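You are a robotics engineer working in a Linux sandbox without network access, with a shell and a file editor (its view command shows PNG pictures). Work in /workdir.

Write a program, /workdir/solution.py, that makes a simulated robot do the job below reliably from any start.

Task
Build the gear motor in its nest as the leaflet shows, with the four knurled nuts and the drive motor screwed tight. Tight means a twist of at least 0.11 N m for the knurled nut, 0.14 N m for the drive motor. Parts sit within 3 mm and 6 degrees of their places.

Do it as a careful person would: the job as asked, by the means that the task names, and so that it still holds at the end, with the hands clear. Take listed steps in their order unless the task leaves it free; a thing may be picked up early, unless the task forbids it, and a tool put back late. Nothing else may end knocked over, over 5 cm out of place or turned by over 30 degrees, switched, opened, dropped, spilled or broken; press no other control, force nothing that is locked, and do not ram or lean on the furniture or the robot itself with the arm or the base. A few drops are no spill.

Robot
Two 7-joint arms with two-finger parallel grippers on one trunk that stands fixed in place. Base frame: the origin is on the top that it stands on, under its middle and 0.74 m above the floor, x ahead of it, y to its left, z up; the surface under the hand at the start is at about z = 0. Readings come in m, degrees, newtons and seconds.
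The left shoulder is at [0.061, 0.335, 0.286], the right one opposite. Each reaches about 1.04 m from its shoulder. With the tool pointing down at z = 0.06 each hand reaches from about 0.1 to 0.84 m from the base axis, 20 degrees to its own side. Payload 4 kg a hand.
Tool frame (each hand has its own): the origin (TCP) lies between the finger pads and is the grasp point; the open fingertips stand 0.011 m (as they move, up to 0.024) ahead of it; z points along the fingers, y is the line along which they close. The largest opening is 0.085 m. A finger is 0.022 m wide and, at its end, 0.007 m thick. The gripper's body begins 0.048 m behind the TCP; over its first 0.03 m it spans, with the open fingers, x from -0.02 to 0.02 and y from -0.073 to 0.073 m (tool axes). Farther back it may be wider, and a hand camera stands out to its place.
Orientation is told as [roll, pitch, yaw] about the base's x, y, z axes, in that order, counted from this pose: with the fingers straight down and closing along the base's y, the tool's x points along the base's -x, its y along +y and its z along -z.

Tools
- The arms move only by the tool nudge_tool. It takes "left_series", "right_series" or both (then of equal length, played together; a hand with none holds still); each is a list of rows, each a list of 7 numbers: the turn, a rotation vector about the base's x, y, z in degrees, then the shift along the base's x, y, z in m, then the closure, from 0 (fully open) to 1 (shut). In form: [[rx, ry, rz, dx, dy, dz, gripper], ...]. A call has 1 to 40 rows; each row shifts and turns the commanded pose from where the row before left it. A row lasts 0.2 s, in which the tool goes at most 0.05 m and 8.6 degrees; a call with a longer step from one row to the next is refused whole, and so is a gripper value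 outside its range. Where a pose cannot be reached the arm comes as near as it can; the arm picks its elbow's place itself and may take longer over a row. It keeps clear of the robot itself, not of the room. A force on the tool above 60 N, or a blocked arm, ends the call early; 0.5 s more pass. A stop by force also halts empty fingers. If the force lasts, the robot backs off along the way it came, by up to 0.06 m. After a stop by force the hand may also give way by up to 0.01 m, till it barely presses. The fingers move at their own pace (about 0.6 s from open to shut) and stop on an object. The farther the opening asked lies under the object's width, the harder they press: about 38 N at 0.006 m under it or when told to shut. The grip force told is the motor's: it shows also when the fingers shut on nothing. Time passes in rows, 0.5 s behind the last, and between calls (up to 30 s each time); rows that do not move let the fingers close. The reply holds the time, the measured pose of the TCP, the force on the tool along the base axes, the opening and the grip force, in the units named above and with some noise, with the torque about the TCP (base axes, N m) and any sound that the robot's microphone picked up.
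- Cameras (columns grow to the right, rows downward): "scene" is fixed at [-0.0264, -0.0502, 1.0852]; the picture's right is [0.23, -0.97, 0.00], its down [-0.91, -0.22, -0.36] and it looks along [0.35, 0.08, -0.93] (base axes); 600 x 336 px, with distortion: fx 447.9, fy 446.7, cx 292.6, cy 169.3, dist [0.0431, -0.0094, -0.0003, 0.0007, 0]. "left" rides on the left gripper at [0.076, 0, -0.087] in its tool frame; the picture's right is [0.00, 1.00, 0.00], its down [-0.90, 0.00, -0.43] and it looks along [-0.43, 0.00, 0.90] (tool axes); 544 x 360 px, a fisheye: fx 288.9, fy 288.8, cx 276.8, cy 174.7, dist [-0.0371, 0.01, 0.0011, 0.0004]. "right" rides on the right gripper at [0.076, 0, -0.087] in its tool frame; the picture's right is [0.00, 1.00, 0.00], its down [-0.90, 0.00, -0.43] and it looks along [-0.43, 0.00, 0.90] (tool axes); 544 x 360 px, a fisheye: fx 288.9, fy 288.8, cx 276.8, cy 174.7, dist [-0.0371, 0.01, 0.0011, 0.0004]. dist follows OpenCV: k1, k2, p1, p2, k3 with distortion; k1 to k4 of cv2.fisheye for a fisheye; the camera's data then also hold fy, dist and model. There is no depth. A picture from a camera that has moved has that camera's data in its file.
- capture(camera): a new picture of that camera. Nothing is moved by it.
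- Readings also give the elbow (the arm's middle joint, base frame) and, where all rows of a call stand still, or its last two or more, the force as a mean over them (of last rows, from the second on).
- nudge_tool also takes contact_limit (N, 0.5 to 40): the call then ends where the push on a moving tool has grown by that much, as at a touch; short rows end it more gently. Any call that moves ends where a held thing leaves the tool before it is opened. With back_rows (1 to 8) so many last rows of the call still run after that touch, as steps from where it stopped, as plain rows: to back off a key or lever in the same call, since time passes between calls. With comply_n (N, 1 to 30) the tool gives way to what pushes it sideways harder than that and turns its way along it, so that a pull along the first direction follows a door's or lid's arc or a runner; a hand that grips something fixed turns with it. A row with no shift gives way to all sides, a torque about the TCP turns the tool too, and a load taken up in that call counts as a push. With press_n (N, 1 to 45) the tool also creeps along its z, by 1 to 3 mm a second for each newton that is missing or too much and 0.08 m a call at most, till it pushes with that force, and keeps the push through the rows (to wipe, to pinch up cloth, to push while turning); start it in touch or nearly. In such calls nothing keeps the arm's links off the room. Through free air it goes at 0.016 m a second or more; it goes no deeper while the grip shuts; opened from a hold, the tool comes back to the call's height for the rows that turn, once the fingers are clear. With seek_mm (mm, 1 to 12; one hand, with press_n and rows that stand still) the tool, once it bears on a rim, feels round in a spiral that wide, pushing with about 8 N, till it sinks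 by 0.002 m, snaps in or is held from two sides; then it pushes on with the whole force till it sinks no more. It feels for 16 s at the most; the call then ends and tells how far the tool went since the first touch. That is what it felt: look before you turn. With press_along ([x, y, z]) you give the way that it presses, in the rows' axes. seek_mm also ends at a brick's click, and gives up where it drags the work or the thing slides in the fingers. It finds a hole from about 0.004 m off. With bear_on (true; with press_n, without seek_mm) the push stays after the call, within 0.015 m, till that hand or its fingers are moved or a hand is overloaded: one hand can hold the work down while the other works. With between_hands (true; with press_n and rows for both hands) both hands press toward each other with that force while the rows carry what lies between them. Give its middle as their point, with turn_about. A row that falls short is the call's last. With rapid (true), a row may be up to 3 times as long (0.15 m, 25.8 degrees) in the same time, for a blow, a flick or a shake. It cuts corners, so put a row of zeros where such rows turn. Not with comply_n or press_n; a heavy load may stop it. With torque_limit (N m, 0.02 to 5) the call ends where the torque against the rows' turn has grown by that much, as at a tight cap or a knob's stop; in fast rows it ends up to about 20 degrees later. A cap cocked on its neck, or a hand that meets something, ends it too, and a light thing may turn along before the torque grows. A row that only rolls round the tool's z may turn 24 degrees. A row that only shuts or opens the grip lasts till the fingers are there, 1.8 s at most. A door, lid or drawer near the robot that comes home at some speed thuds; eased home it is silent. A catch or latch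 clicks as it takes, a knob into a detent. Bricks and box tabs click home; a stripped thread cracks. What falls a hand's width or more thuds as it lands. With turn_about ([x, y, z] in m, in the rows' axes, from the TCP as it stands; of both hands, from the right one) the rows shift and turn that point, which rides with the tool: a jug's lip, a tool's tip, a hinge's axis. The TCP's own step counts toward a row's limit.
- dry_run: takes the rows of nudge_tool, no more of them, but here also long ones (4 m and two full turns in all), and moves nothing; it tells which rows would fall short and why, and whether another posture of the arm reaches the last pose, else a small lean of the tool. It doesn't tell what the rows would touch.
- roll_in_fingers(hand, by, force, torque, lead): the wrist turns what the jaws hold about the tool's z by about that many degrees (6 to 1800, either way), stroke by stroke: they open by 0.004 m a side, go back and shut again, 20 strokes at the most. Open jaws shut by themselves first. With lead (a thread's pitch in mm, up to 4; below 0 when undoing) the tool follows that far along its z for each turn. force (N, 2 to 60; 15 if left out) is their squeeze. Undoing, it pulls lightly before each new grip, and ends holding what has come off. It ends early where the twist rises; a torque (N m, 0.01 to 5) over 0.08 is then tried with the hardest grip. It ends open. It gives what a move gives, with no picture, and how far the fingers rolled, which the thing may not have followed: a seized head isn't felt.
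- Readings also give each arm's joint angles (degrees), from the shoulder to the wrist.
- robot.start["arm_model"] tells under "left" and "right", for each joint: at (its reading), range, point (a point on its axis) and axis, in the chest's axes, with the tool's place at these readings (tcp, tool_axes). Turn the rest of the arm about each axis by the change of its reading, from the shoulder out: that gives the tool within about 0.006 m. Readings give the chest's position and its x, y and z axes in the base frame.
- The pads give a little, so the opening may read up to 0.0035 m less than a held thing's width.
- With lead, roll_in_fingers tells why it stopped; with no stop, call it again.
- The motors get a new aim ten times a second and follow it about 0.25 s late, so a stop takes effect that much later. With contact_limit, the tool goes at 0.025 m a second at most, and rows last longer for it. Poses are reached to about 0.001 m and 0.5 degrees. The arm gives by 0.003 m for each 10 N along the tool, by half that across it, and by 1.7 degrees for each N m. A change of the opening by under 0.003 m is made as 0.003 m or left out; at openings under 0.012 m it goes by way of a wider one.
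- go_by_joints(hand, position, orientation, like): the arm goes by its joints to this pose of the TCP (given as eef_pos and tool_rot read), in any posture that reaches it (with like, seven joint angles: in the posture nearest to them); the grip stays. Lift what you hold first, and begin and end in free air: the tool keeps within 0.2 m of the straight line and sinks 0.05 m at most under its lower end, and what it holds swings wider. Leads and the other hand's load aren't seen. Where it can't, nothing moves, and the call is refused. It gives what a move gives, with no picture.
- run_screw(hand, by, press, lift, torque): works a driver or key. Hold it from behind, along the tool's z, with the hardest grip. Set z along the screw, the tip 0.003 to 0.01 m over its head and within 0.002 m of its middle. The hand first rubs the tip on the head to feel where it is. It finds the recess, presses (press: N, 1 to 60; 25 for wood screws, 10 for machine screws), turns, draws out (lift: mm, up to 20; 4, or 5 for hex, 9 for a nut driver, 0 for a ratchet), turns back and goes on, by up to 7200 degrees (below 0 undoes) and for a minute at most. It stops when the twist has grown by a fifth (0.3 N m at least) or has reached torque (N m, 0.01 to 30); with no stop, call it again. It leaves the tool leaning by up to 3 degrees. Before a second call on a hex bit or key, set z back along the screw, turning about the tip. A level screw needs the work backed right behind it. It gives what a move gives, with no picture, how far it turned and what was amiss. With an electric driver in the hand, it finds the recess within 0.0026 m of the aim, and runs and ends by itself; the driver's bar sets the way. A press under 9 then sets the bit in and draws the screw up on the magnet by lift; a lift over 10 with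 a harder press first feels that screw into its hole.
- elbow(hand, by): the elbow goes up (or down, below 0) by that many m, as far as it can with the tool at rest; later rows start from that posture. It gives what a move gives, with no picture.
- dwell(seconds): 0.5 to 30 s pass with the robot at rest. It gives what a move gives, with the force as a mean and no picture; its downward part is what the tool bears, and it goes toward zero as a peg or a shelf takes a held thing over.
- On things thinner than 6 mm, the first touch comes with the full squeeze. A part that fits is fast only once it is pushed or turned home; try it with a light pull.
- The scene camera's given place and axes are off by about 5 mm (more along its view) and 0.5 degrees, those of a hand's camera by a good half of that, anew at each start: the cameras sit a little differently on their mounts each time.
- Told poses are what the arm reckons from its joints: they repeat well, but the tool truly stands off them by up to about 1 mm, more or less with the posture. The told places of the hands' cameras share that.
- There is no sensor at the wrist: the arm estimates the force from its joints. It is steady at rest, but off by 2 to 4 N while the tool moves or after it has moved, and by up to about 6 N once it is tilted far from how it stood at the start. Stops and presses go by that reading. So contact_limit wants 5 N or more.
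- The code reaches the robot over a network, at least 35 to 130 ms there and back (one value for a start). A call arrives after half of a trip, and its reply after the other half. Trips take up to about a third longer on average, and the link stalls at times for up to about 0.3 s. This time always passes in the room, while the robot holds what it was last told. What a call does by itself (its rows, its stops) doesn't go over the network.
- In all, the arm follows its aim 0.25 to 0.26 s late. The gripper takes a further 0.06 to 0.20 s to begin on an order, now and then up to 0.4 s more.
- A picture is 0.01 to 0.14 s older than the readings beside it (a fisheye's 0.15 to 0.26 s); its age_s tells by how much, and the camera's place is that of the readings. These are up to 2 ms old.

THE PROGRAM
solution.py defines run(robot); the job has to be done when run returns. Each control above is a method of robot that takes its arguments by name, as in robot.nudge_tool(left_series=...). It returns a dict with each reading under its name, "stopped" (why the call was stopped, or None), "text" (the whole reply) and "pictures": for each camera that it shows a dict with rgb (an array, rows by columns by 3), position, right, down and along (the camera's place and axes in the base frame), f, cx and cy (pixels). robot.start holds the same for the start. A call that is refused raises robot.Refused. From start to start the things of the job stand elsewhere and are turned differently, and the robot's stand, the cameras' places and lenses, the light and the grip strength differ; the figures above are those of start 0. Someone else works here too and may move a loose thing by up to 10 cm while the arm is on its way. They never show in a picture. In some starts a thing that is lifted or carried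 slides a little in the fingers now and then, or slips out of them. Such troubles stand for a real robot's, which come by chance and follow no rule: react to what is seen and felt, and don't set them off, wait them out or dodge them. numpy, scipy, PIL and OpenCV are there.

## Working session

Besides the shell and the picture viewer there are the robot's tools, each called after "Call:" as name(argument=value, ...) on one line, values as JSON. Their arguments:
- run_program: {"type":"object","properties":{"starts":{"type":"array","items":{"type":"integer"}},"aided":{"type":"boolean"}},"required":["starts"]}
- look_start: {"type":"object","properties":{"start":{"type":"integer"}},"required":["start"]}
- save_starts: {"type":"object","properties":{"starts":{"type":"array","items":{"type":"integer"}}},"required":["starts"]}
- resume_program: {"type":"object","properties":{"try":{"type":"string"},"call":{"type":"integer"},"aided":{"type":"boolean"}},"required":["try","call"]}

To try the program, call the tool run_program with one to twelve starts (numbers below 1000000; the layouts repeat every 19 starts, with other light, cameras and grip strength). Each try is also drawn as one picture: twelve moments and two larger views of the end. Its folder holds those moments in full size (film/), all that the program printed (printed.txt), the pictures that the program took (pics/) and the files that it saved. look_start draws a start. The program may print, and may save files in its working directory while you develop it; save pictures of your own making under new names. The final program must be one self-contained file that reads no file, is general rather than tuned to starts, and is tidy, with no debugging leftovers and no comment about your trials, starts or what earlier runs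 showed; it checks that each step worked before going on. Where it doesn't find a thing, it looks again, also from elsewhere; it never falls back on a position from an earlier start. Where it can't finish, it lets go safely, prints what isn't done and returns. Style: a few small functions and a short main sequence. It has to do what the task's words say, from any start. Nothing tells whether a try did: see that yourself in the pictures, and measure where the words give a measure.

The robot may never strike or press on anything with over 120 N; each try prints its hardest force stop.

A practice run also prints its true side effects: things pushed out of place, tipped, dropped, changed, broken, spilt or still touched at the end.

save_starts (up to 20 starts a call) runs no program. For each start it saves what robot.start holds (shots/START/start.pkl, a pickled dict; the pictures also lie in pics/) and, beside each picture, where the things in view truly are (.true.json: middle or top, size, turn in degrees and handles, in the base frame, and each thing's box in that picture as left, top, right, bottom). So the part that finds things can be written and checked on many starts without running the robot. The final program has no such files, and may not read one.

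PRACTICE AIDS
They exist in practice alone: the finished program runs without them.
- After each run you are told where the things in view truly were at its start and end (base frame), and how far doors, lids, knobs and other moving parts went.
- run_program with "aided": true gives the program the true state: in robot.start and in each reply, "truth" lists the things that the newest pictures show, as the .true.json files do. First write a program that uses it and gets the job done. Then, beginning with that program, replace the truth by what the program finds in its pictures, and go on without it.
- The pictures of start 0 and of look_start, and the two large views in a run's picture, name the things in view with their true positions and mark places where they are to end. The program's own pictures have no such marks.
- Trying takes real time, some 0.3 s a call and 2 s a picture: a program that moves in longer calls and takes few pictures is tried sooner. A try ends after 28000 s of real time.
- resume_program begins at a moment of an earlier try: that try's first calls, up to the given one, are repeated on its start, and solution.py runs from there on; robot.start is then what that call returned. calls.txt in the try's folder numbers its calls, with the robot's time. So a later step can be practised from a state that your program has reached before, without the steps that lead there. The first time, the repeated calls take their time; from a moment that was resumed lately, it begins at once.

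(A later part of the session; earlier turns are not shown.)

```bash
cd /workdir; ls; wc -l p1.py p2.py devtail.py; cat build.sh; cat p1.py
```

```text
__pycache__
build.sh
devtail.py
mon.py
montage.py
off.py
old
p1.py
p2.py
pics
runs
shots
solution.py
start0
t_det.py
t_g.py
t_h.py
t_plan.py
truth.py
v
vl.py
  431 p1.py
  628 p2.py
   83 devtail.py
 1142 total
#!/bin/sh
cat p1.py p2.py > solution.py
if [ "$1" != final ]; then cat devtail.py >> solution.py; echo "STOP_AFTER = ${1:-99}" >> solution.py; fi
python -m py_compile solution.py && python -m pyflakes solution.py 2>/dev/null | head
"""Builds the gear motor in its nest, step by step as the leaflet shows.

Lengths are in mm, angles in degrees, poses are 4x4 matrices. A hand's pose has z pointing away from
the fingers, y along the line on which they close and its camera toward -x. A part's pose lies in the
middle of its top face.
"""
from collections import namedtuple
from dataclasses import dataclass
from functools import cached_property, lru_cache

import cv2
import numpy as np
from numpy.linalg import inv, norm
from scipy.ndimage import gaussian_filter1d
from scipy.spatial.distance import cdist
from scipy.spatial.transform import Rotation


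class Trouble(Exception):
    """A step did not work and can be tried again."""


class Failure(Exception):
    """The job cannot go on."""


# ---------------------------------------------------------------- geometry

def wrap(angle, period=360.0):
    return (angle + period / 2) % period - period / 2


def heading(angle):
    return np.array([np.cos(np.radians(angle)), np.sin(np.radians(angle))])


def direction(vector):
    return np.degrees(np.arctan2(vector[1], vector[0]))


def pose(position=(0, 0, 0), yaw=0.0, tilt=0.0, roll=0.0):
    T = np.eye(4)
    T[:3, :3] = Rotation.from_euler('xyz', [roll, tilt, yaw], degrees=True).as_matrix()
    T[:3, 3] = position
    return T


def raised(T, height):
    return pose((0, 0, height)) @ T


def yaw_of(T):
    return direction((T[1, 1], -T[0, 1]))


def tilt_of(T):
    return direction((T[2, 2], -T[2, 0]))


def apply(T, points):
    return np.asarray(points) @ T[:3, :3].T + T[:3, 3]


def difference(goal, now):
    """The turn and the shift that lead from one pose to another, as in a row."""
    turn = Rotation.from_matrix(goal[:3, :3] @ now[:3, :3].T).as_rotvec(degrees=True)
    return np.r_[turn, goal[:3, 3] - now[:3, 3]]


# ---------------------------------------------------------------- the parts
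# An outline has a row for each edge point: place, outward normal, and 1 if it is lighter outside,
# -1 if it is darker, 0 if either may be.

def circle(radius, z=0.0, at=(0, 0), n=32, lighter=0):
    normals = heading(np.arange(n) * 360 / n).T
    return np.array([[*(at + radius * a), z, *a, 0, lighter] for a in normals])


def square(half, z=0.0, n=10, lighter=0):
    side = np.array([[half, u * half, z, 1, 0, 0, lighter] for u in np.linspace(-0.8, 0.8, n)])
    return np.vstack([moved(side, pose(yaw=a)) for a in (0, 90, 180, 270)])


def moved(outline, T):
    return np.c_[apply(T, outline[:, :3]), outline[:, 3:6] @ T[:3, :3].T, outline[:, 6]]


@dataclass(frozen=True, eq=False)
class Part:
    name: str
    kind: str
    colour: str
    outline: np.ndarray
    width: float
    hole: float          # radius of the hole in its middle
    length: float        # from its top face down to its foot
    bite: float = 0      # how far the fingertips reach below its top face
    seat: float = 0      # top face above the nest's floor when it is home
    entry: float = 0     # height above home at which it first meets the other parts
    proud: float = 0     # height above home at which the fingers have brought it far enough
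    racked: float = 0    # foot above the bench while it waits in the rack
    tall: float = 0      # studs or pins above its top face
    pitch: float = 0
    torque: float = 0

    @property
    def square(self):
        return self.kind in ('nest', 'flange', 'frame')

    @property
    def radius(self):
        return self.width / 2 * (2 ** 0.5 if self.square else 1)

    @property
    def top(self):
        return self.racked + self.length


STUDS = np.array([(22, 22), (-22, -22), (22, -22), (-22, 22)])
PINS = 13 * heading(np.array([0, 120, 240])).T
STUD_TOP = 71
PEDESTAL = 8  # height of the plate that the nest stands on

BOLT_HOLES = np.vstack([circle(2.3, at=stud, n=12, lighter=1) for stud in STUDS])
RING = np.vstack([square(28), circle(21.7), BOLT_HOLES])
PLANET = np.vstack([circle(8), circle(2, n=16, lighter=1)])
NEST_HOLE = circle(7.8, n=64, lighter=1)

NEST = Part('nest', 'nest', 'white', np.vstack([square(39.1, 3.6, 6, -1), square(28.5, 3.6, 6), NEST_HOLE]),
            width=78, hole=7.8, length=32)
FLANGE = Part('output flange', 'flange', 'steel', np.vstack([square(28), circle(8, lighter=1)]),
              width=56, hole=8, length=16, bite=9, seat=16, entry=5, tall=55)
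BUSH = Part('bronze bush', 'bush', 'gold', np.vstack([circle(11), circle(4.2, n=20, lighter=1)]),
            width=22, hole=4.2, length=18, bite=5, seat=22, entry=13, proud=6.6)
OUTPUT_CARRIER = Part('output carrier', 'carrier', 'steel', circle(19, n=48),
                      width=38, hole=0, length=43.5, bite=6, seat=27, entry=39, tall=9.5)
BRASS_PLANET = Part('brass planet gear', 'planet', 'gold', PLANET,
                    width=16, hole=2, length=10, bite=4.5, seat=37.3, entry=10, proud=5)
GREY_RING = Part('grey ring gear', 'frame', 'steel', RING,
                 width=56, hole=21.7, length=23, bite=16, seat=39, entry=55)
BLACK_CARRIER = Part('black carrier', 'carrier', 'black', circle(19, n=48),
                     width=38, hole=0, length=14, bite=3.2, seat=43.2, entry=11, racked=36.6, tall=9.5)
WHITE_PLANET = Part('white planet gear', 'planet', 'white', PLANET,
                    width=16, hole=2, length=10, bite=4.5, seat=53.4, entry=10, proud=5)
BLACK_RING = Part('black ring gear', 'frame', 'black', RING,
                  width=56, hole=21.7, length=16, bite=12, seat=55, entry=32)
PLATE = Part('motor plate', 'frame', 'blue', np.vstack([square(28), circle(8.4, 1.7, lighter=1), BOLT_HOLES]),
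             width=56, hole=8.4, length=9, bite=7, seat=64, entry=16)
NUT = Part('knurled nut', 'screw', 'red', np.vstack([circle(7.3), circle(2, n=16, lighter=1)]),
           width=15, hole=2, length=14, bite=9.5, seat=78, entry=7, proud=4.3, pitch=0.7, torque=0.18)
MOTOR = Part('drive motor', 'screw', 'black', circle(14, n=48),
             width=28, hole=0, length=59, bite=20, seat=104, entry=21, proud=3.5, racked=24, tall=2,
             pitch=1.0, torque=0.25)

MIDDLE = (0, 0)
LEAFLET = [(FLANGE, MIDDLE), (BUSH, MIDDLE), (OUTPUT_CARRIER, MIDDLE),
           *[(BRASS_PLANET, pin) for pin in PINS], (GREY_RING, MIDDLE), (BLACK_CARRIER, MIDDLE),
           *[(WHITE_PLANET, pin) for pin in PINS], (BLACK_RING, MIDDLE), (PLATE, MIDDLE),
           *[(NUT, stud) for stud in STUDS], (MOTOR, MIDDLE)]


# ---------------------------------------------------------------- pictures

CAMERA_MOUNT = pose((-76, 0, 87), tilt=-25.5) @ pose(yaw=90, roll=180)


@lru_cache
def unhidden(shape):
    """The pixels of a hand camera that the open gripper and the lens's rim leave free."""
    rows, columns = np.indices(shape)
    x, y = columns - shape[1] / 2 - 5, rows - shape[0] / 2 + 5
    free = (np.hypot(x, y) < 285) & ((y < 37) | ((abs(x) < 85) & (y < 160)))
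    return cv2.erode(free.astype(np.float32), np.ones((7, 7)), borderValue=0)


class View:
    """A picture from a hand's camera."""

    def __init__(self, picture, arm):
        self.arm, self.hand = arm, arm.pose
        self.focal = np.array([picture['f'], picture['fy']])
        self.centre = np.array([picture['cx'], picture['cy']])
        self.distortion = [*picture['dist'][::-1], 1]
        self.rgb = cv2.GaussianBlur(picture['rgb'].astype(np.float32), (0, 0), 0.7)

    @property
    def camera(self):
        return self.hand @ self.arm.mount

    @cached_property
    def colours(self):
        """Masks of the parts' colours; the green mat tells the cast and the strength of the light."""
        log = np.log(self.rgb + 8)
        u, v = log[..., 1] - log[..., 0], log[..., 1] - log[..., 2]
        green = (u > 0.3) & (u < 0.85) & (v > 0.1) & (v < 0.55)
        if green.sum() < 500:
            raise Trouble('the bench is not in view')
        u, v = u - np.median(u[green]) + 0.56, v - np.median(v[green]) + 0.31
        light = self.rgb.max(2) / np.median(self.rgb[green, 1])
        red = (u < -0.3) & (v < 0.25 - 0.3 * u)
        gold = (v - 0.55 * u > 0.25) & (v > 0.2) & (u < 0.25) & ~red
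        grey = (u < 0.28) & ~red & ~gold
        gold &= self.rgb[..., 0] > 0.6 * cv2.dilate(self.rgb[..., 0] * gold, np.ones((13, 13)))
        masks = dict(mat=(u > 0.28) & (v > 0.05) & (v < 0.6), red=red, gold=gold, blue=(v < -0.2) & (u > 0.3),
                     white=grey & (light > 0.75), steel=grey * np.clip(0.3 + light, 0, 1),
                     black=grey * np.clip(2.4 - 2 * light, 0, 1))
        return {name: mask.astype(np.float32) for name, mask in masks.items()}

    def project(self, points):
        q = apply(inv(self.camera), points)
        r = np.maximum(np.hypot(q[..., 0], q[..., 1]), 1e-9)
        angle = np.arctan2(r, q[..., 2])
        bent = angle * np.polyval(self.distortion, np.minimum(angle, 1.3) ** 2)
        return q[..., :2] * (bent / r)[..., None] * self.focal + self.centre

    def sample(self, pixels, image=None):
        method = cv2.INTER_CUBIC if image is None else cv2.INTER_LINEAR
        return cv2.remap(self.rgb if image is None else image, pixels.astype(np.float32), None, method)

    def edges(self, outline, reach):
        """For each point of the outline the strongest edge within reach: its pixel, normal and weight."""
        points, normals = outline[:, :3], outline[:, 3:6]
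        pixels = self.project(points)
        along = self.project(points + 0.1 * np.cross(normals, [0, 0, 1])) - pixels
        along /= norm(along, axis=1, keepdims=True) + 1e-12
        across = along[:, ::-1] * [1, -1]
        across *= np.sign(((self.project(points + 0.1 * normals) - pixels) * across).sum(1))[:, None]
        steps = np.arange(-reach - 1, reach + 1.01, 0.25)
        line = pixels[:, None] + steps[:, None] * across[:, None]
        profile = sum(self.sample(line + k * along[:, None]) for k in (-0.7, 0, 0.7)) / 3
        change = profile[:, 4:] - profile[:, :-4]
        slope = norm(change, axis=2) * (change.sum(2) * outline[:, 6:7] >= 0)
        k, i = np.arange(len(pixels)), slope[:, 2:-2].argmax(1) + 2
        before, peak, after = slope[k, i - 2], slope[k, i], slope[k, i + 2]
        finer = np.clip(0.25 * (before - after) / np.minimum(before - 2 * peak + after, -1e-6), -0.5, 0.5)
        weight = (peak >= np.maximum(before, after)) * np.clip((peak - 3) / 10, 0, 1)
        return pixels + (steps[i + 2] + finer)[:, None] * across, across, weight


def solve(views, place, spread, reaches):
    """Find the unknowns x that put the outline place(x) on the edges; also the share of it that fits."""
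    x = np.zeros(len(spread))
    for reach in reaches:
        found = [view.edges(place(x * spread), reach) for view in views]
        strength = np.concatenate([edge[2] for edge in found])

        def misfit(x):
            points = place(x * spread)[:, :3]
            return np.concatenate([((view.project(points) - pixels) * normals).sum(1)
                                   for view, (pixels, normals, _) in zip(views, found)])
        for _ in range(4):
            r = misfit(x)
            J = np.stack([(misfit(x + d) - r) / 1e-3 for d in 1e-3 * np.eye(len(x))], 1)
            w = strength / (1 + (r / (0.3 * reach)) ** 2)
            x -= np.linalg.solve(J.T @ (w[:, None] * J) + np.eye(len(x)), J.T @ (w * r) + x)
    return x * spread, np.mean((strength > 0.1) & (abs(misfit(x)) < 0.8))


def fit(views, outline, guess, spread, reaches=(4, 2.5, 1.5, 1.5)):
    """The pose of an outline near a guess; spread says how far x, y, z, yaw and tilt may be off."""
    x, quality = solve(views, lambda x: moved(outline, guess @ pose(x[:3], *x[3:])), spread, reaches)
    return guess @ pose(x[:3], *x[3:]), quality


def sharpest(view, outline, poses):
    """The one of these poses at which the picture has most contrast across the outline."""
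    poses = np.array(poses)
    inner, outer = (view.sample(view.project((outline[:, :3] + s * outline[:, 3:6]) @ poses[:, :3, :3].transpose(0, 2, 1)
                                             + poses[:, None, :3, 3])) for s in (-0.6, 0.6))
    contrast = norm(outer - inner, axis=-1) * ((outer - inner).sum(-1) * outline[:, 6] >= 0)
    return poses[np.sqrt(np.minimum(contrast, 50)).mean(1).argmax()]


def pin_yaw(views, T):
    """The direction of a carrier's pins: where all three show an upright edge on either side."""
    ring = 13 * heading(np.arange(0, 360, 0.25)).T
    points = np.array([[(*p, z) for z in np.arange(1.5, 9.1, 0.75)] for p in ring]) + T[:3, 3]
    score = 0
    for view in views:
        side = np.cross(points - view.camera[:3, 3], [0, 0, 1])
        side /= norm(side, axis=-1, keepdims=True)
        a, b, c, d = (view.sample(view.project(points + s * side)) for s in (-2.15, -1.35, 1.35, 2.15))
        score += np.sqrt(norm(a - b, axis=-1) * norm(c - d, axis=-1)).mean(1).reshape(3, -1).sum(0)
    return gaussian_filter1d(score, 6, mode='wrap').argmax() / 4


# ---------------------------------------------------------------- the bench, as a map

CELL = 2
COLUMNS = np.array([(60, 330), (60, -330), (0, 0)])  # where the two arms and the mast stand on the bench
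GRID = np.dstack(np.meshgrid(np.arange(-140, 1060, CELL), np.arange(-680, 680, CELL), indexing='ij'))
LEVELS = (2, 5, 8, 11, 15, 19, 24, 30, 37, 45, 54, 64, 76, 90, 110, 135, 165, 200, 240, 280)


def cells(points):
    index = np.round((np.asarray(points)[..., :2] - GRID[0, 0]) / CELL).astype(int)
    return tuple(np.moveaxis(np.clip(index, 0, np.array(GRID.shape[:2]) - 1), -1, 0))


def distances(T):
    return norm(GRID - T[:2, 3], axis=-1)


def footprint(part, T, margin):
    offset = (GRID - T[:2, 3]) @ T[:2, :2]
    return norm(offset, np.inf if part.square else 2, axis=-1) < part.width / 2 + margin


def grown(image, radius):
    size = 2 * int(radius / CELL) + 1
    return cv2.dilate(image.astype(np.float32), cv2.getStructuringElement(cv2.MORPH_ELLIPSE, (size, size)))


def depth_inside(mask):
    return CELL * cv2.distanceTransform(np.pad(mask, 1).astype(np.uint8), cv2.DIST_L2, 5)[1:-1, 1:-1]


def band(image, inner, outer):
    """The mean over a ring round each cell."""
    n = int(outer / CELL) + 1
    r = CELL * np.hypot(*np.mgrid[-n:n + 1, -n:n + 1])
    kernel = np.clip(np.minimum(r - inner, outer - r) / CELL + 0.5, 0, 1)
    return cv2.filter2D(image, -1, kernel / kernel.sum())


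def from_above(views, z, *colours):
    """Maps of these colours at height z; steep views count most."""
    points = np.dstack([GRID, np.full(GRID.shape[:2], z)])
    total, weights = 0, 1e-4
    for view in views:
        pixels, ray = view.project(points), view.camera[:3, 3] - points
        weight = view.sample(pixels, unhidden(view.rgb.shape[:2])) * (ray[..., 2] / norm(ray, axis=-1)) ** 8
        total = total + weight * np.array([view.sample(pixels, view.colours[c]) for c in colours])
        weights = weights + weight
    return (total / weights).astype(np.float32)


def likeness(views, part):
    """For each cell, how much it looks like the middle of this part; and the map of its colour."""
    colour, mat = from_above(views, part.top, part.colour, 'mat')
    score = band(colour, part.hole + 1 if part.hole > 2 else -2, part.width / 2 - 1.5)
    score -= band(colour, part.radius + 2.5, part.radius + 6.5)
    if part.hole > 2:
        score -= band(colour, -2, 0.7 * part.hole) * (1 if part.hole > 20 else 0.3)
    return score * np.minimum(1, 0.3 + 2 * band(mat, part.radius + 6, part.radius + 36)), colour


def best_place(part, score, colour):
    """The rough pose of the part at the best cell; a square's yaw comes from its corners."""
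    T = pose((*GRID[np.unravel_index(score.argmax(), score.shape)], part.top))
    if not part.square:
        return T
    corners = abs(distances(T) / (part.width / 2) - 1.2) < 0.2
    angles = np.radians(direction((GRID[corners] - T[:2, 3]).T))
    return T @ pose(yaw=np.angle((colour[corners] * np.exp(4j * angles)).sum(), deg=True) / 4 - 45)


class Bench:
    """What a round of pictures tells: where the mat is, how high things stand on it, where parts may be."""

    def __init__(self, views):
        self.views = views
        self.mat = from_above(views, 0, 'mat')[0] > 0.5
        _, labels, stats, _ = cv2.connectedComponentsWithStats(cv2.erode(self.mat.astype(np.uint8), None))
        hull = cv2.convexHull(cv2.findNonZero((labels == 1 + stats[1:, 4].argmax()).astype(np.uint8)))
        self.inland = depth_inside(cv2.fillConvexPoly(np.zeros(self.mat.shape, np.uint8), hull, 1))
        self.likeness = {}

    @cached_property
    def searched(self):
        return (self.inland > 45) & (self.heights < 120)

    @cached_property
    def heights(self):
        """Space is free where some picture shows the mat through it."""
        heights = np.zeros(self.mat.shape, np.float32)
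        off_robot = np.min([norm(GRID - column, axis=-1) for column in COLUMNS], 0)
        for z, above in zip(LEVELS, LEVELS[1:]):
            supported = grown(heights >= z, 16) > 0 if z > LEVELS[0] else True
            possible = supported & (self.inland > min(10 + 0.7 * z, 100)) & (off_robot > (150 if z > 50 else 0))
            points = np.c_[GRID[possible], np.full(possible.sum(), z)]
            seen = np.zeros(len(points))
            for view in self.views:
                rows, columns = view.rgb.shape[:2]
                u, v = np.clip(np.round(view.project(points)), 0, [columns - 1, rows - 1]).astype(int).T
                shown = unhidden((rows, columns))[v, u]
                filled = shown * view.colours['mat'][v, u] == 0
                points, seen = points[filled], (seen + shown)[filled]
            heights[cells(points[seen >= 2])] = above
        return heights

    def find(self, part, doubt=0):
        if part not in self.likeness:
            self.likeness[part] = likeness(self.views, part)
        score, colour = self.likeness[part]
        score = score * self.searched - doubt
        return best_place(part, score, colour) if score.max() > 0.25 else None

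    def take(self, part, T):
        self.heights[footprint(part, T, 4)] = 0
        self.searched &= ~footprint(part, T, 0)

    def reserve(self, nest):
        """The nest is not searched for parts, and counts as built up to the nuts."""
        self.heights[footprint(FLANGE, nest, 3)] = nest[2, 3] + NUT.seat
        self.searched &= ~footprint(NEST, nest, 0)

    def edge_room(self, balls):
        """How far these balls stay inside the mat's edges, beyond which there may be a wall."""
        return (self.inland[cells(balls)] - balls[:, 3]).min()

    def lift(self, points):
        """How far these points have to rise to pass over everything."""
        return (grown(self.heights, 10)[cells(points)] + 10 - points[..., 2]).max()

    def room(self, part, T):
        """A function that tells how much room, up to 10 mm, some points have among the part's neighbours."""
        heights = np.where(footprint(part, T, 3), 0, self.heights)
        maps = np.array([grown(heights, radius) for radius in (0, 2, 4, 6, 8)])

        def measure(points):
            gaps = (points[:, 2] - maps[(slice(None), *cells(points))]).min(1)
            return 2 * (gaps > 0.5).sum() + 0.2 * min(gaps[0], 0)
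        return measure

    def free_places(self, near):
        """Places with bare mat all round, the nearest first."""
        room = depth_inside(self.mat & (self.heights == 0))[::10, ::10].ravel()
        places = GRID[::10, ::10].reshape(-1, 2)
        cost = norm(places - near, axis=1) - 8 * np.minimum(room, 85)
        return [places[i] for i in cost.argsort() if room[i] > 50]
```

```bash
cd /workdir; sed -n 1,420p p2.py
```

```text
# ---------------------------------------------------------------- the arms

UPPER_ARM, FOREARM, HAND, SHOULDER_HEIGHT = 420.8, 314.3, 310.0, 286.0
OPEN = 85
HIGH = 330
HAND_BALLS = np.array([(0, 0, 10, 25), (0, 50, 60, 25), (0, -50, 60, 25), (-78, 0, 92, 30),
                       *[(0, 0, z, 47) for z in (105, 150, 200, 255, HAND)]])


def tip_length(width):
    """How far the fingertips stand ahead of the grasp point."""
    return np.sqrt(57.5 ** 2 - (width / 2 - 5.7) ** 2) - 33.5


@lru_cache
def hand_points(opening):
    """Points on the undersides of the fingers, links, palm and camera."""
    y, z = opening / 2, -tip_length(opening)
    faces = [(-11, 11, y, y + 8, z), (-8, 8, y + 8, y + 13, z + 6), (-11, 11, y, y + 13, z + 20),
             (-20, 20, 0, y + 26, z + 38), (-20, 20, 0, 73, 48), (-42, 42, 0, 42, 72), (-100, -42, 0, 25, 72),
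             (-47, 47, 0, 47, 150)]
    return np.array([(a, side * b, height) for x0, x1, y0, y1, height in faces for side in (1, -1)
                     for a in np.linspace(x0, x1, int((x1 - x0) / 5) + 2)
                     for b in np.linspace(y0, y1, int((y1 - y0) / 5) + 2)])


def hand_balls(T):
    return np.c_[apply(T, HAND_BALLS[:, :3]), HAND_BALLS[:, 3]]


def rod(start, end, radius):
    return np.linspace((*start, radius), (*end, radius), int(norm(np.subtract(end, start)) / 30) + 2)


def gap(balls, others):
    return (cdist(balls[:, :3], others[:, :3]) - balls[:, 3:] - others[:, 3]).min()


STAND = np.vstack([rod((*COLUMNS[0], 0), (*COLUMNS[0], SHOULDER_HEIGHT), 48),
                   rod((*COLUMNS[1], 0), (*COLUMNS[1], SHOULDER_HEIGHT), 48),
                   rod((*COLUMNS[2], 0), (*COLUMNS[2], 40), 52), rod((*COLUMNS[2], 0), (*COLUMNS[2], 900), 30)])


class Arm:
    def __init__(self, robot, side, readings):
        self.robot, self.side, self.readings = robot, side, readings
        self.inward = -1 if side == 'left' else 1
        self.shoulder = np.array([*COLUMNS[int(side == 'right')], SHOULDER_HEIGHT])
        self.rest = self.posed(300, 5 * self.inward, 420)
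        self.mount = CAMERA_MOUNT
        self.nest = None
        self.closure = 0.0

    @property
    def pose(self):
        roll, pitch, yaw = self.readings[self.side + '_tool_rot']
        return pose(1000 * np.array(self.readings[self.side + '_eef_pos']), yaw, pitch, roll)

    @property
    def width(self):
        return 1000 * self.readings[self.side + '_width']

    def polar(self, T):
        """The wrist's radius and bearing from the shoulder, and the hand's height, twist and tilt."""
        wrist = apply(T, (0, 0, HAND)) - self.shoulder
        bearing = direction(wrist)
        return np.array([norm(wrist[:2]), bearing, T[2, 3], wrap(yaw_of(T) - bearing - 180), tilt_of(T)])

    def posed(self, radius, bearing, z, twist=0, tilt=0):
        T = pose((0, 0, z), bearing + 180 + twist, tilt)
        T[:2, 3] = self.shoulder[:2] + radius * heading(bearing) - HAND * T[:2, 2]
        return T

    def twist(self, T):
        return self.polar(T)[3]

    def above(self, point, twist):
        return pose(point, direction(point[:2] - self.shoulder[:2]) + 180 + twist)

    def links(self, T):
        """Balls that fill the upper arm, the forearm and the hand, with the elbow up."""
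        wrist = apply(T, (0, 0, HAND))
        span = norm(wrist - self.shoulder)
        along = (wrist - self.shoulder) / span
        up = np.array([0, 0, 1]) - along[2] * along
        ahead = (span ** 2 + UPPER_ARM ** 2 - FOREARM ** 2) / (2 * span)
        elbow = self.shoulder + ahead * along + np.sqrt(max(UPPER_ARM ** 2 - ahead ** 2, 0)) * up / norm(up)
        return rod(self.shoulder, elbow, 48), rod(elbow, wrist, 45), hand_balls(T)

    def margin(self, T, obstacles):
        """How far the arm stays from the ends of its reach, from itself and from these balls."""
        span = norm(apply(T, (0, 0, HAND)) - self.shoulder)
        if not 250 < span < 715 or abs(self.twist(T)) > 140:
            return -100
        upper, fore, hand = self.links(T)
        return min(span - 240, 725 - span, gap(hand, upper), gap(np.vstack([fore, hand]), obstacles))

    def call(self, control, **arguments):
        reply = getattr(self.robot, control)(**arguments)
        self.readings.update(reply)
        return reply

    def rows(self, steps):
        return {self.side + '_series': [[*map(float, s[:3]), *map(float, s[3:] / 1000), self.closure]
                                        for s in np.array(steps)]}

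    def play(self, steps, **options):
        """Run these steps; says whether they were stopped."""
        return any(self.call('nudge_tool', **self.rows(steps[i:i + 40]), **options)['stopped']
                   for i in range(0, len(steps), 40))

    def reaches(self, goals):
        steps = [difference(b, a) for a, b in zip([self.pose, *goals], goals)]
        return 'fall short' not in self.robot.dry_run(**self.rows(steps))['text']

    def go(self, *goals):
        steps = []
        for a, b in zip([self.pose, *goals], goals):
            d = difference(b, a)
            n = int(max(norm(d[:3]) / 8.4, norm(d[3:]) / 45)) + 1
            steps += [d / n] * n
        stopped = self.play(steps)
        miss = difference(goals[-1], self.pose)
        if stopped or norm(miss[:3]) > 4 or norm(miss[3:]) > 10:
            raise Trouble(f'the {self.side} hand did not get where it was sent')

    def rise(self, z):
        if self.pose[2, 3] < z - 3:
            self.go(raised(self.pose, z - self.pose[2, 3]))

    def settle(self, goal, within=0.25):
        """Bring the hand finely to a pose; each correction rides on a small hop that frees the joints."""
        for _ in range(10):
            d = difference(goal, self.pose)
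            turned = abs(d[:3]).max() > 0.32
            if norm(d[3:5]) < within and abs(d[5]) < 0.6 and not turned:
                return
            if norm(d[:3]) > 6 or norm(d[3:]) > 12:
                raise Trouble(f'the {self.side} hand is held up')
            hop = np.array([0, 0, 1.2 * turned, 0, 0, 2.5])
            d[:3] *= turned
            self.play([d * (0.9 if norm(d[3:]) > 1.2 else 0.5) + hop, -hop])

    def lower(self, z, force=6, step=2.5):
        """Go straight down to height z or till something is in the way; gives the height that is left."""
        left = self.pose[2, 3] - z
        for _ in range(6):
            n = int(abs(left) / step) + 1
            stopped = self.play([(0, 0, 0, 0, 0, -left / n)] * n, contact_limit=force)
            before, left = left, self.pose[2, 3] - z
            if not stopped or left < 0.5 or before - left < 0.5:
                break
        return left

    def open_to(self, width):
        closure = float(np.clip(1 - width / OPEN, 0, 1))
        if closure != self.closure:
            self.closure = closure
            self.play([np.zeros(6)])

    def route(self, goal, z, margin):
        """Poses that swing the hand round the shoulder at height z, twisting where there is most room."""
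        start, end = self.polar(self.pose), self.polar(goal)
        start[2], end[2] = max(start[2], z), max(end[2], z)
        change = end - start
        n = int(max(abs(change) / (35, 3.5, 35, 7.5, 5))) + 1
        routes = [[self.posed(*(start + change * (s, s, s, s ** lag, s))) for s in np.linspace(0, 1, n + 1)]
                  for lag in (1, 0.3, 3)]
        return max(routes, key=lambda route: min(20, *(margin(self, T) for T in route)))

    def unwind(self, T):
        """Go by the joints to a pose, in the plain posture with the elbow up."""
        self.call('go_by_joints', hand=self.side, position=(T[:3, 3] / 1000).tolist(),
                  orientation=[0, 0, float(yaw_of(T))], like=[float(self.inward * self.polar(T)[1]), 20, 0, 100, 0, 60, 0])

    def look(self):
        self.call('dwell', seconds=0.5)
        return View(self.robot.capture(camera=self.side)['pictures'][self.side], self)


# ---------------------------------------------------------------- the job

# Wrist radius, inward bearing and tilt of the views of the bench. After the first two, a view is only
# taken where the earlier ones show the mat under the hand.
SURVEY = [(200, 15, 25), (220, 15, 0), (240, -30, 0), (420, -10, 0), (320, -5, 25), (420, 25, 0), (350, 30, 25),
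          (420, 55, 0), (240, 65, 0)]
FAR_SURVEY = [(560, 35, 25), (600, 20, 12), (560, 8, 25)]
# Tilt of the hand and shift along its x. Only the first holds a part as it has to go in.
LEANS = [(0, 0), (0, 5), (0, -5), (15, -4), (-15, 4), (25, -4), (-25, 4), (35, -4), (-35, 4)]
RACK_LEANS = {'carrier': [(0, 0)], 'screw': [(0, 0), (12, 0), (-12, 0), (22, 0), (-22, 0)]}
OVERLOOK = pose((40, 0, 140))
PECKS = [np.zeros(2), *[r * heading(a) for r in (0.7, 1.4) for a in (0, 180, 60, 240, 120, 300)]]
SHIFTS = np.arange(-15, 16)
TRIES = 6

# held: the part's pose in the hand; width: what the fingers span; direct: fit to go into the nest so.
Grip = namedtuple('Grip', 'arm part held width direct')


def holds(part):
    """The yaws on the part at which the hand can take it: yaw, width, height of the fingertips, direct."""
    step = 90 if part.square else 30 if part.kind == 'carrier' else 15
    ways = [(yaw, part.width, -part.bite, True) for yaw in range(0, 360, step)]
    if part.kind == 'flange':
        ways += [(yaw, 66, part.tall - 14, False) for yaw in range(45, 360, 90)]
    return ways


def stud_room(hand, width, nest):
    """How far the fingers stay from the studs that stand beside them."""
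    studs = abs(apply(inv(pose(hand[:3, 3], yaw_of(hand))) @ nest, np.c_[STUDS, np.zeros(4)])[:, :2])
    studs = studs[norm(studs, axis=1) > 6]
    return min(norm(np.maximum(studs - (x, width / 2 + y), 0), axis=1).min() for x, y in ((11, 11), (8, 16))) - 2


class Job:
    def __init__(self, robot):
        readings = dict(robot.start)
        self.arms = [Arm(robot, side, readings) for side in ('left', 'right')]
        self.busy = None    # the arm that is not at rest
        self.grip = None    # what it holds
        self.bench = None
        self.nest = None
        self.body = pose()  # the studs and the carrier on top, relative to the nest
        self.carrier = pose()

    # ---- moving about

    def margin(self, arm, T):
        other = self.arms[arm is self.arms[0]]
        margin = arm.margin(T, np.vstack([STAND, *other.links(other.rest)]))
        return min(margin, self.bench.edge_room(hand_balls(T))) if self.bench else margin

    def use(self, arm):
        if self.busy not in (None, arm):
            self.travel(self.busy, self.busy.rest)
        self.busy = arm

    def route(self, arm, goal):
        """A way to the goal on which the hand and its load pass over everything."""
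        points = hand_points(round(arm.width))[::3]
        if self.grip:
            part = self.grip.part
            points = np.vstack([points, apply(self.grip.held, circle(part.radius, -part.length)[:, :3])])
        z = 310
        if self.bench:
            low = [raised(T, -T[2, 3]) for T in arm.route(goal, 0, self.margin)]
            z = min(max(self.bench.lift(np.array([apply(T, points) for T in low])), 100 - points[:, 2].min()), HIGH)
        return arm.route(goal, z, self.margin)

    def travel(self, arm, goal):
        self.use(arm)
        arm.go(*self.route(arm, goal), goal)

    def look_from(self, arm, T):
        arm.open_to(OPEN)
        self.travel(arm, T)
        return arm.look()

    def go_to_rest(self, arm):
        """Rise, and take the resting pose in the plain posture, whatever posture the arm has got into."""
        height = HIGH + 20 - arm.pose[2, 3]
        if height > 0:
            arm.play([(0, 0, 0, 0, 0, height / 10)] * 10)
        arm.unwind(arm.rest)
        if self.busy is arm:
            self.busy = None

    # ---- getting to know the bench

    def survey(self):
        self.bench, views = None, []
        for arm in self.arms:
            for i, (radius, bearing, tilt) in enumerate(SURVEY + FAR_SURVEY):
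                T = arm.posed(radius, bearing * arm.inward, 310, 0, tilt)
                if i < 2 or Bench(views).edge_room(hand_balls(T)) > (25 if i < len(SURVEY) else 100):
                    views.append(self.look_from(arm, T))
            rests = [arm.posed(300, bearing * arm.inward, 420) for bearing in (-25, -15, -5)]
            arm.rest = next((T for T in rests if Bench(views).edge_room(hand_balls(T)) > 25), arm.rest)
        self.map(views)

    def map(self, views):
        self.bench = Bench(views)
        if self.nest is not None:
            self.bench.reserve(self.nest)

    def prepare(self):
        """Find the nest, and let each hand learn from it how its camera sits."""
        for arm in self.arms:
            self.go_to_rest(arm)
        for _ in range(3):
            self.survey()
            nest, motor = self.bench.find(NEST), self.bench.find(MOTOR)
            if nest is None or motor is None:
                continue
            back = direction((motor - nest)[:2, 3]) + 90  # the rack stands to the right of the nest
            nest = pose(nest[:3, 3], back + wrap(yaw_of(nest) - back, 90))
            if all(self.calibrate(arm, nest) for arm in self.arms[::-1]):
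                self.nest = self.arms[0].nest
                return self.map(self.bench.views)
        raise Failure('the nest was not found')

    def calibrate(self, arm, nest):
        views = [self.look_from(arm, arm.above((*nest[:2, 3], z), twist) @ pose((ahead, 0, 0)))
                 for twist, z, ahead in ((0, 180, 0), (-45, 95, 0), (-90, 180, 70), (-130, 95, 0),
                                         (45, 95, 0), (90, 180, 70), (130, 95, 0), (130, 180, 0))]
        floor = self.touch(arm, arm.above(nest[:3, 3], 0), 20)
        arm.nest = raised(nest, floor - nest[2, 3])
        for outline, reaches in ((NEST_HOLE, (12, 8, 4)), (NEST.outline, (4, 2, 1.5, 1.5))):
            mount, guess = arm.mount, arm.nest

            def place(x):
                arm.mount = pose(x[:3]) @ mount @ pose((0, 0, 0), *x[3:6])
                arm.nest = guess @ pose((x[6], x[7], 0), x[8])
                return moved(outline, arm.nest)
            x, quality = solve(views, place, (3, 3, 3, 0.4, 0.4, 0.4, 5, 5, 3), reaches)
            place(x)
        if quality < 0.5:
            arm.mount = CAMERA_MOUNT
        return quality >= 0.5

    def touch(self, arm, T, opening=0):
        """The height of the surface near T, felt with the fingertips."""
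        arm.open_to(opening)
        self.travel(arm, raised(T, tip_length(opening) + 60))
        arm.settle(raised(T, tip_length(opening) + 60), 0.6)
        arm.lower(T[2, 3] + tip_length(opening) + 14, 10, 5)
        arm.lower(T[2, 3] + tip_length(opening) - 5, 5, 2)
        z = arm.pose[2, 3] - tip_length(arm.width)
        arm.rise(T[2, 3] + 100)
        return z

    # ---- taking a part

    def grips(self, part, T):
        """The ways to take the part at T, the best first."""
        room, found = self.bench.room(part, T), []
        for yaw, width, tips, direct in holds(part):
            for tilt, shift in RACK_LEANS[part.kind] if part.racked else LEANS:
                z = max(tips, 1.5 + 11 * abs(np.sin(np.radians(tilt))) - part.length)
                hand = T @ pose(yaw=yaw) @ pose((shift, 0, z), 0, tilt) @ pose((0, 0, tip_length(width)))
                straight = direct and (tilt == shift == 0 or part.racked > 0)
                if part.kind == 'flange' and direct and not straight:
                    continue
                space = room(apply(hand, hand_points(width + 8)))
                merit = 1.5 * min(space, 6) + 0.2 * space + 5 * (straight and tilt == 0) - 0.05 * abs(tilt)
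                for arm in self.arms:
                    margin = min(self.margin(arm, G) for G in (hand, hand @ OVERLOOK))
                    held = inv(hand) @ T @ pose(yaw=0 if part.square or part.kind == 'carrier' else yaw)
                    if margin > 10:
                        cost = 0.25 * max(40 - margin, 0) + 0.004 * abs(arm.twist(hand)) + 0.3 * (arm is not self.busy)
                        found.append((merit - cost, Grip(arm, part, held, width, straight), hand))
        return [way[1:] for way in sorted(found, key=lambda way: -way[0])]

    def plan(self, part, T, place):
        tried = 0
        for grip, hand in self.grips(part, T):
            if grip.direct and self.seating(grip, place) is None:
                continue
            self.use(grip.arm)
            overlook = hand @ OVERLOOK
            if grip.arm.reaches([*self.route(grip.arm, overlook)[::2], overlook, raised(hand, 50), hand]):
                return grip, hand
            tried += 1
            if tried == 12:
                break
        raise Trouble('no hand reaches it')

    def sight(self, grip, hand, T):
        """Look at the part from far and from near; gives its pose, and whether that is exact."""
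        arm, part = grip.arm, grip.part
        far = self.look_from(arm, hand @ OVERLOOK)
        score, colour = likeness([far], part)
        score = score * self.bench.searched - distances(T) / 600
        seen = best_place(part, score, colour)
        if score.max() < 0.25:
            raise Trouble('it is not where it was seen')
        seen = pose(seen[:3, 3], yaw_of(T) + part.square * wrap(yaw_of(seen) - yaw_of(T), 90))
        if norm((seen - T)[:2, 3]) > 15:
            return seen, False
        seen = sharpest(far, part.outline, [pose((x, y, 0)) @ seen for x in SHIFTS for y in SHIFTS
                                            if np.hypot(x, y) < 0.4 * part.width])
        seen, _ = fit([far], part.outline, seen, (3, 3, 0, 3 * part.square, 0))
        hover = seen @ inv(T) @ hand
        lift = self.bench.lift(apply(hover, hand_points(OPEN)))
        near = self.look_from(arm, raised(hover, max(seen[2, 3] + max(45, part.tall + 24) - hover[2, 3], min(lift, 120))))
        ray = (far.camera - seen)[:3, 3]
        guesses = [pose(ray * step / ray[2]) @ seen for step in (0, PEDESTAL)[:1 if part.square or part.racked else 2]]
        seen, quality = max((fit([far, near], part.outline, guess, (3, 3, 2, 3 * part.square, 0)) for guess in guesses),
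                            key=lambda result: result[1])
        support = min((0, PEDESTAL)[:len(guesses)], key=lambda z: abs(seen[2, 3] - part.top - z))
        if quality < 0.3 or abs(seen[2, 3] - part.top - support) > 3:
            raise Trouble('what lies there does not look like it')
        seen[2, 3] = part.top + support + arm.nest[2, 3] - NEST.top
        if part.kind == 'carrier':
            seen = pose(seen[:3, 3], yaw_of(T) + wrap(pin_yaw([far, near], seen) - yaw_of(T), 120))
        return seen, norm((seen - T)[:2, 3]) < 6 and abs(wrap(yaw_of(seen) - yaw_of(T))) < 7

    def pick(self, part, T, place):
        for _ in range(4):
            grip, hand = self.plan(part, T, place)
            on_part = inv(T) @ hand
            T, exact = self.sight(grip, hand, T)
            if exact:
                break
        else:
            raise Trouble('it could not be made out')
        arm, hand = grip.arm, T @ on_part
        arm.open_to(grip.width + 8)
        arm.go(raised(hand, arm.pose[2, 3] - hand[2, 3]))
        if arm.lower(hand[2, 3] + part.bite + 3, 10, 5) > 2:
            raise Trouble('something is in the way of the hand')
        arm.settle(raised(hand, part.bite + 3), 0.5)
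        if arm.lower(hand[2, 3], 8, 3) > 1.5:
            raise Trouble('something is in the way of the fingers')
        arm.settle(hand, 0.4)
        held = inv(arm.pose) @ hand @ grip.held
        arm.open_to(grip.width - 7)
```

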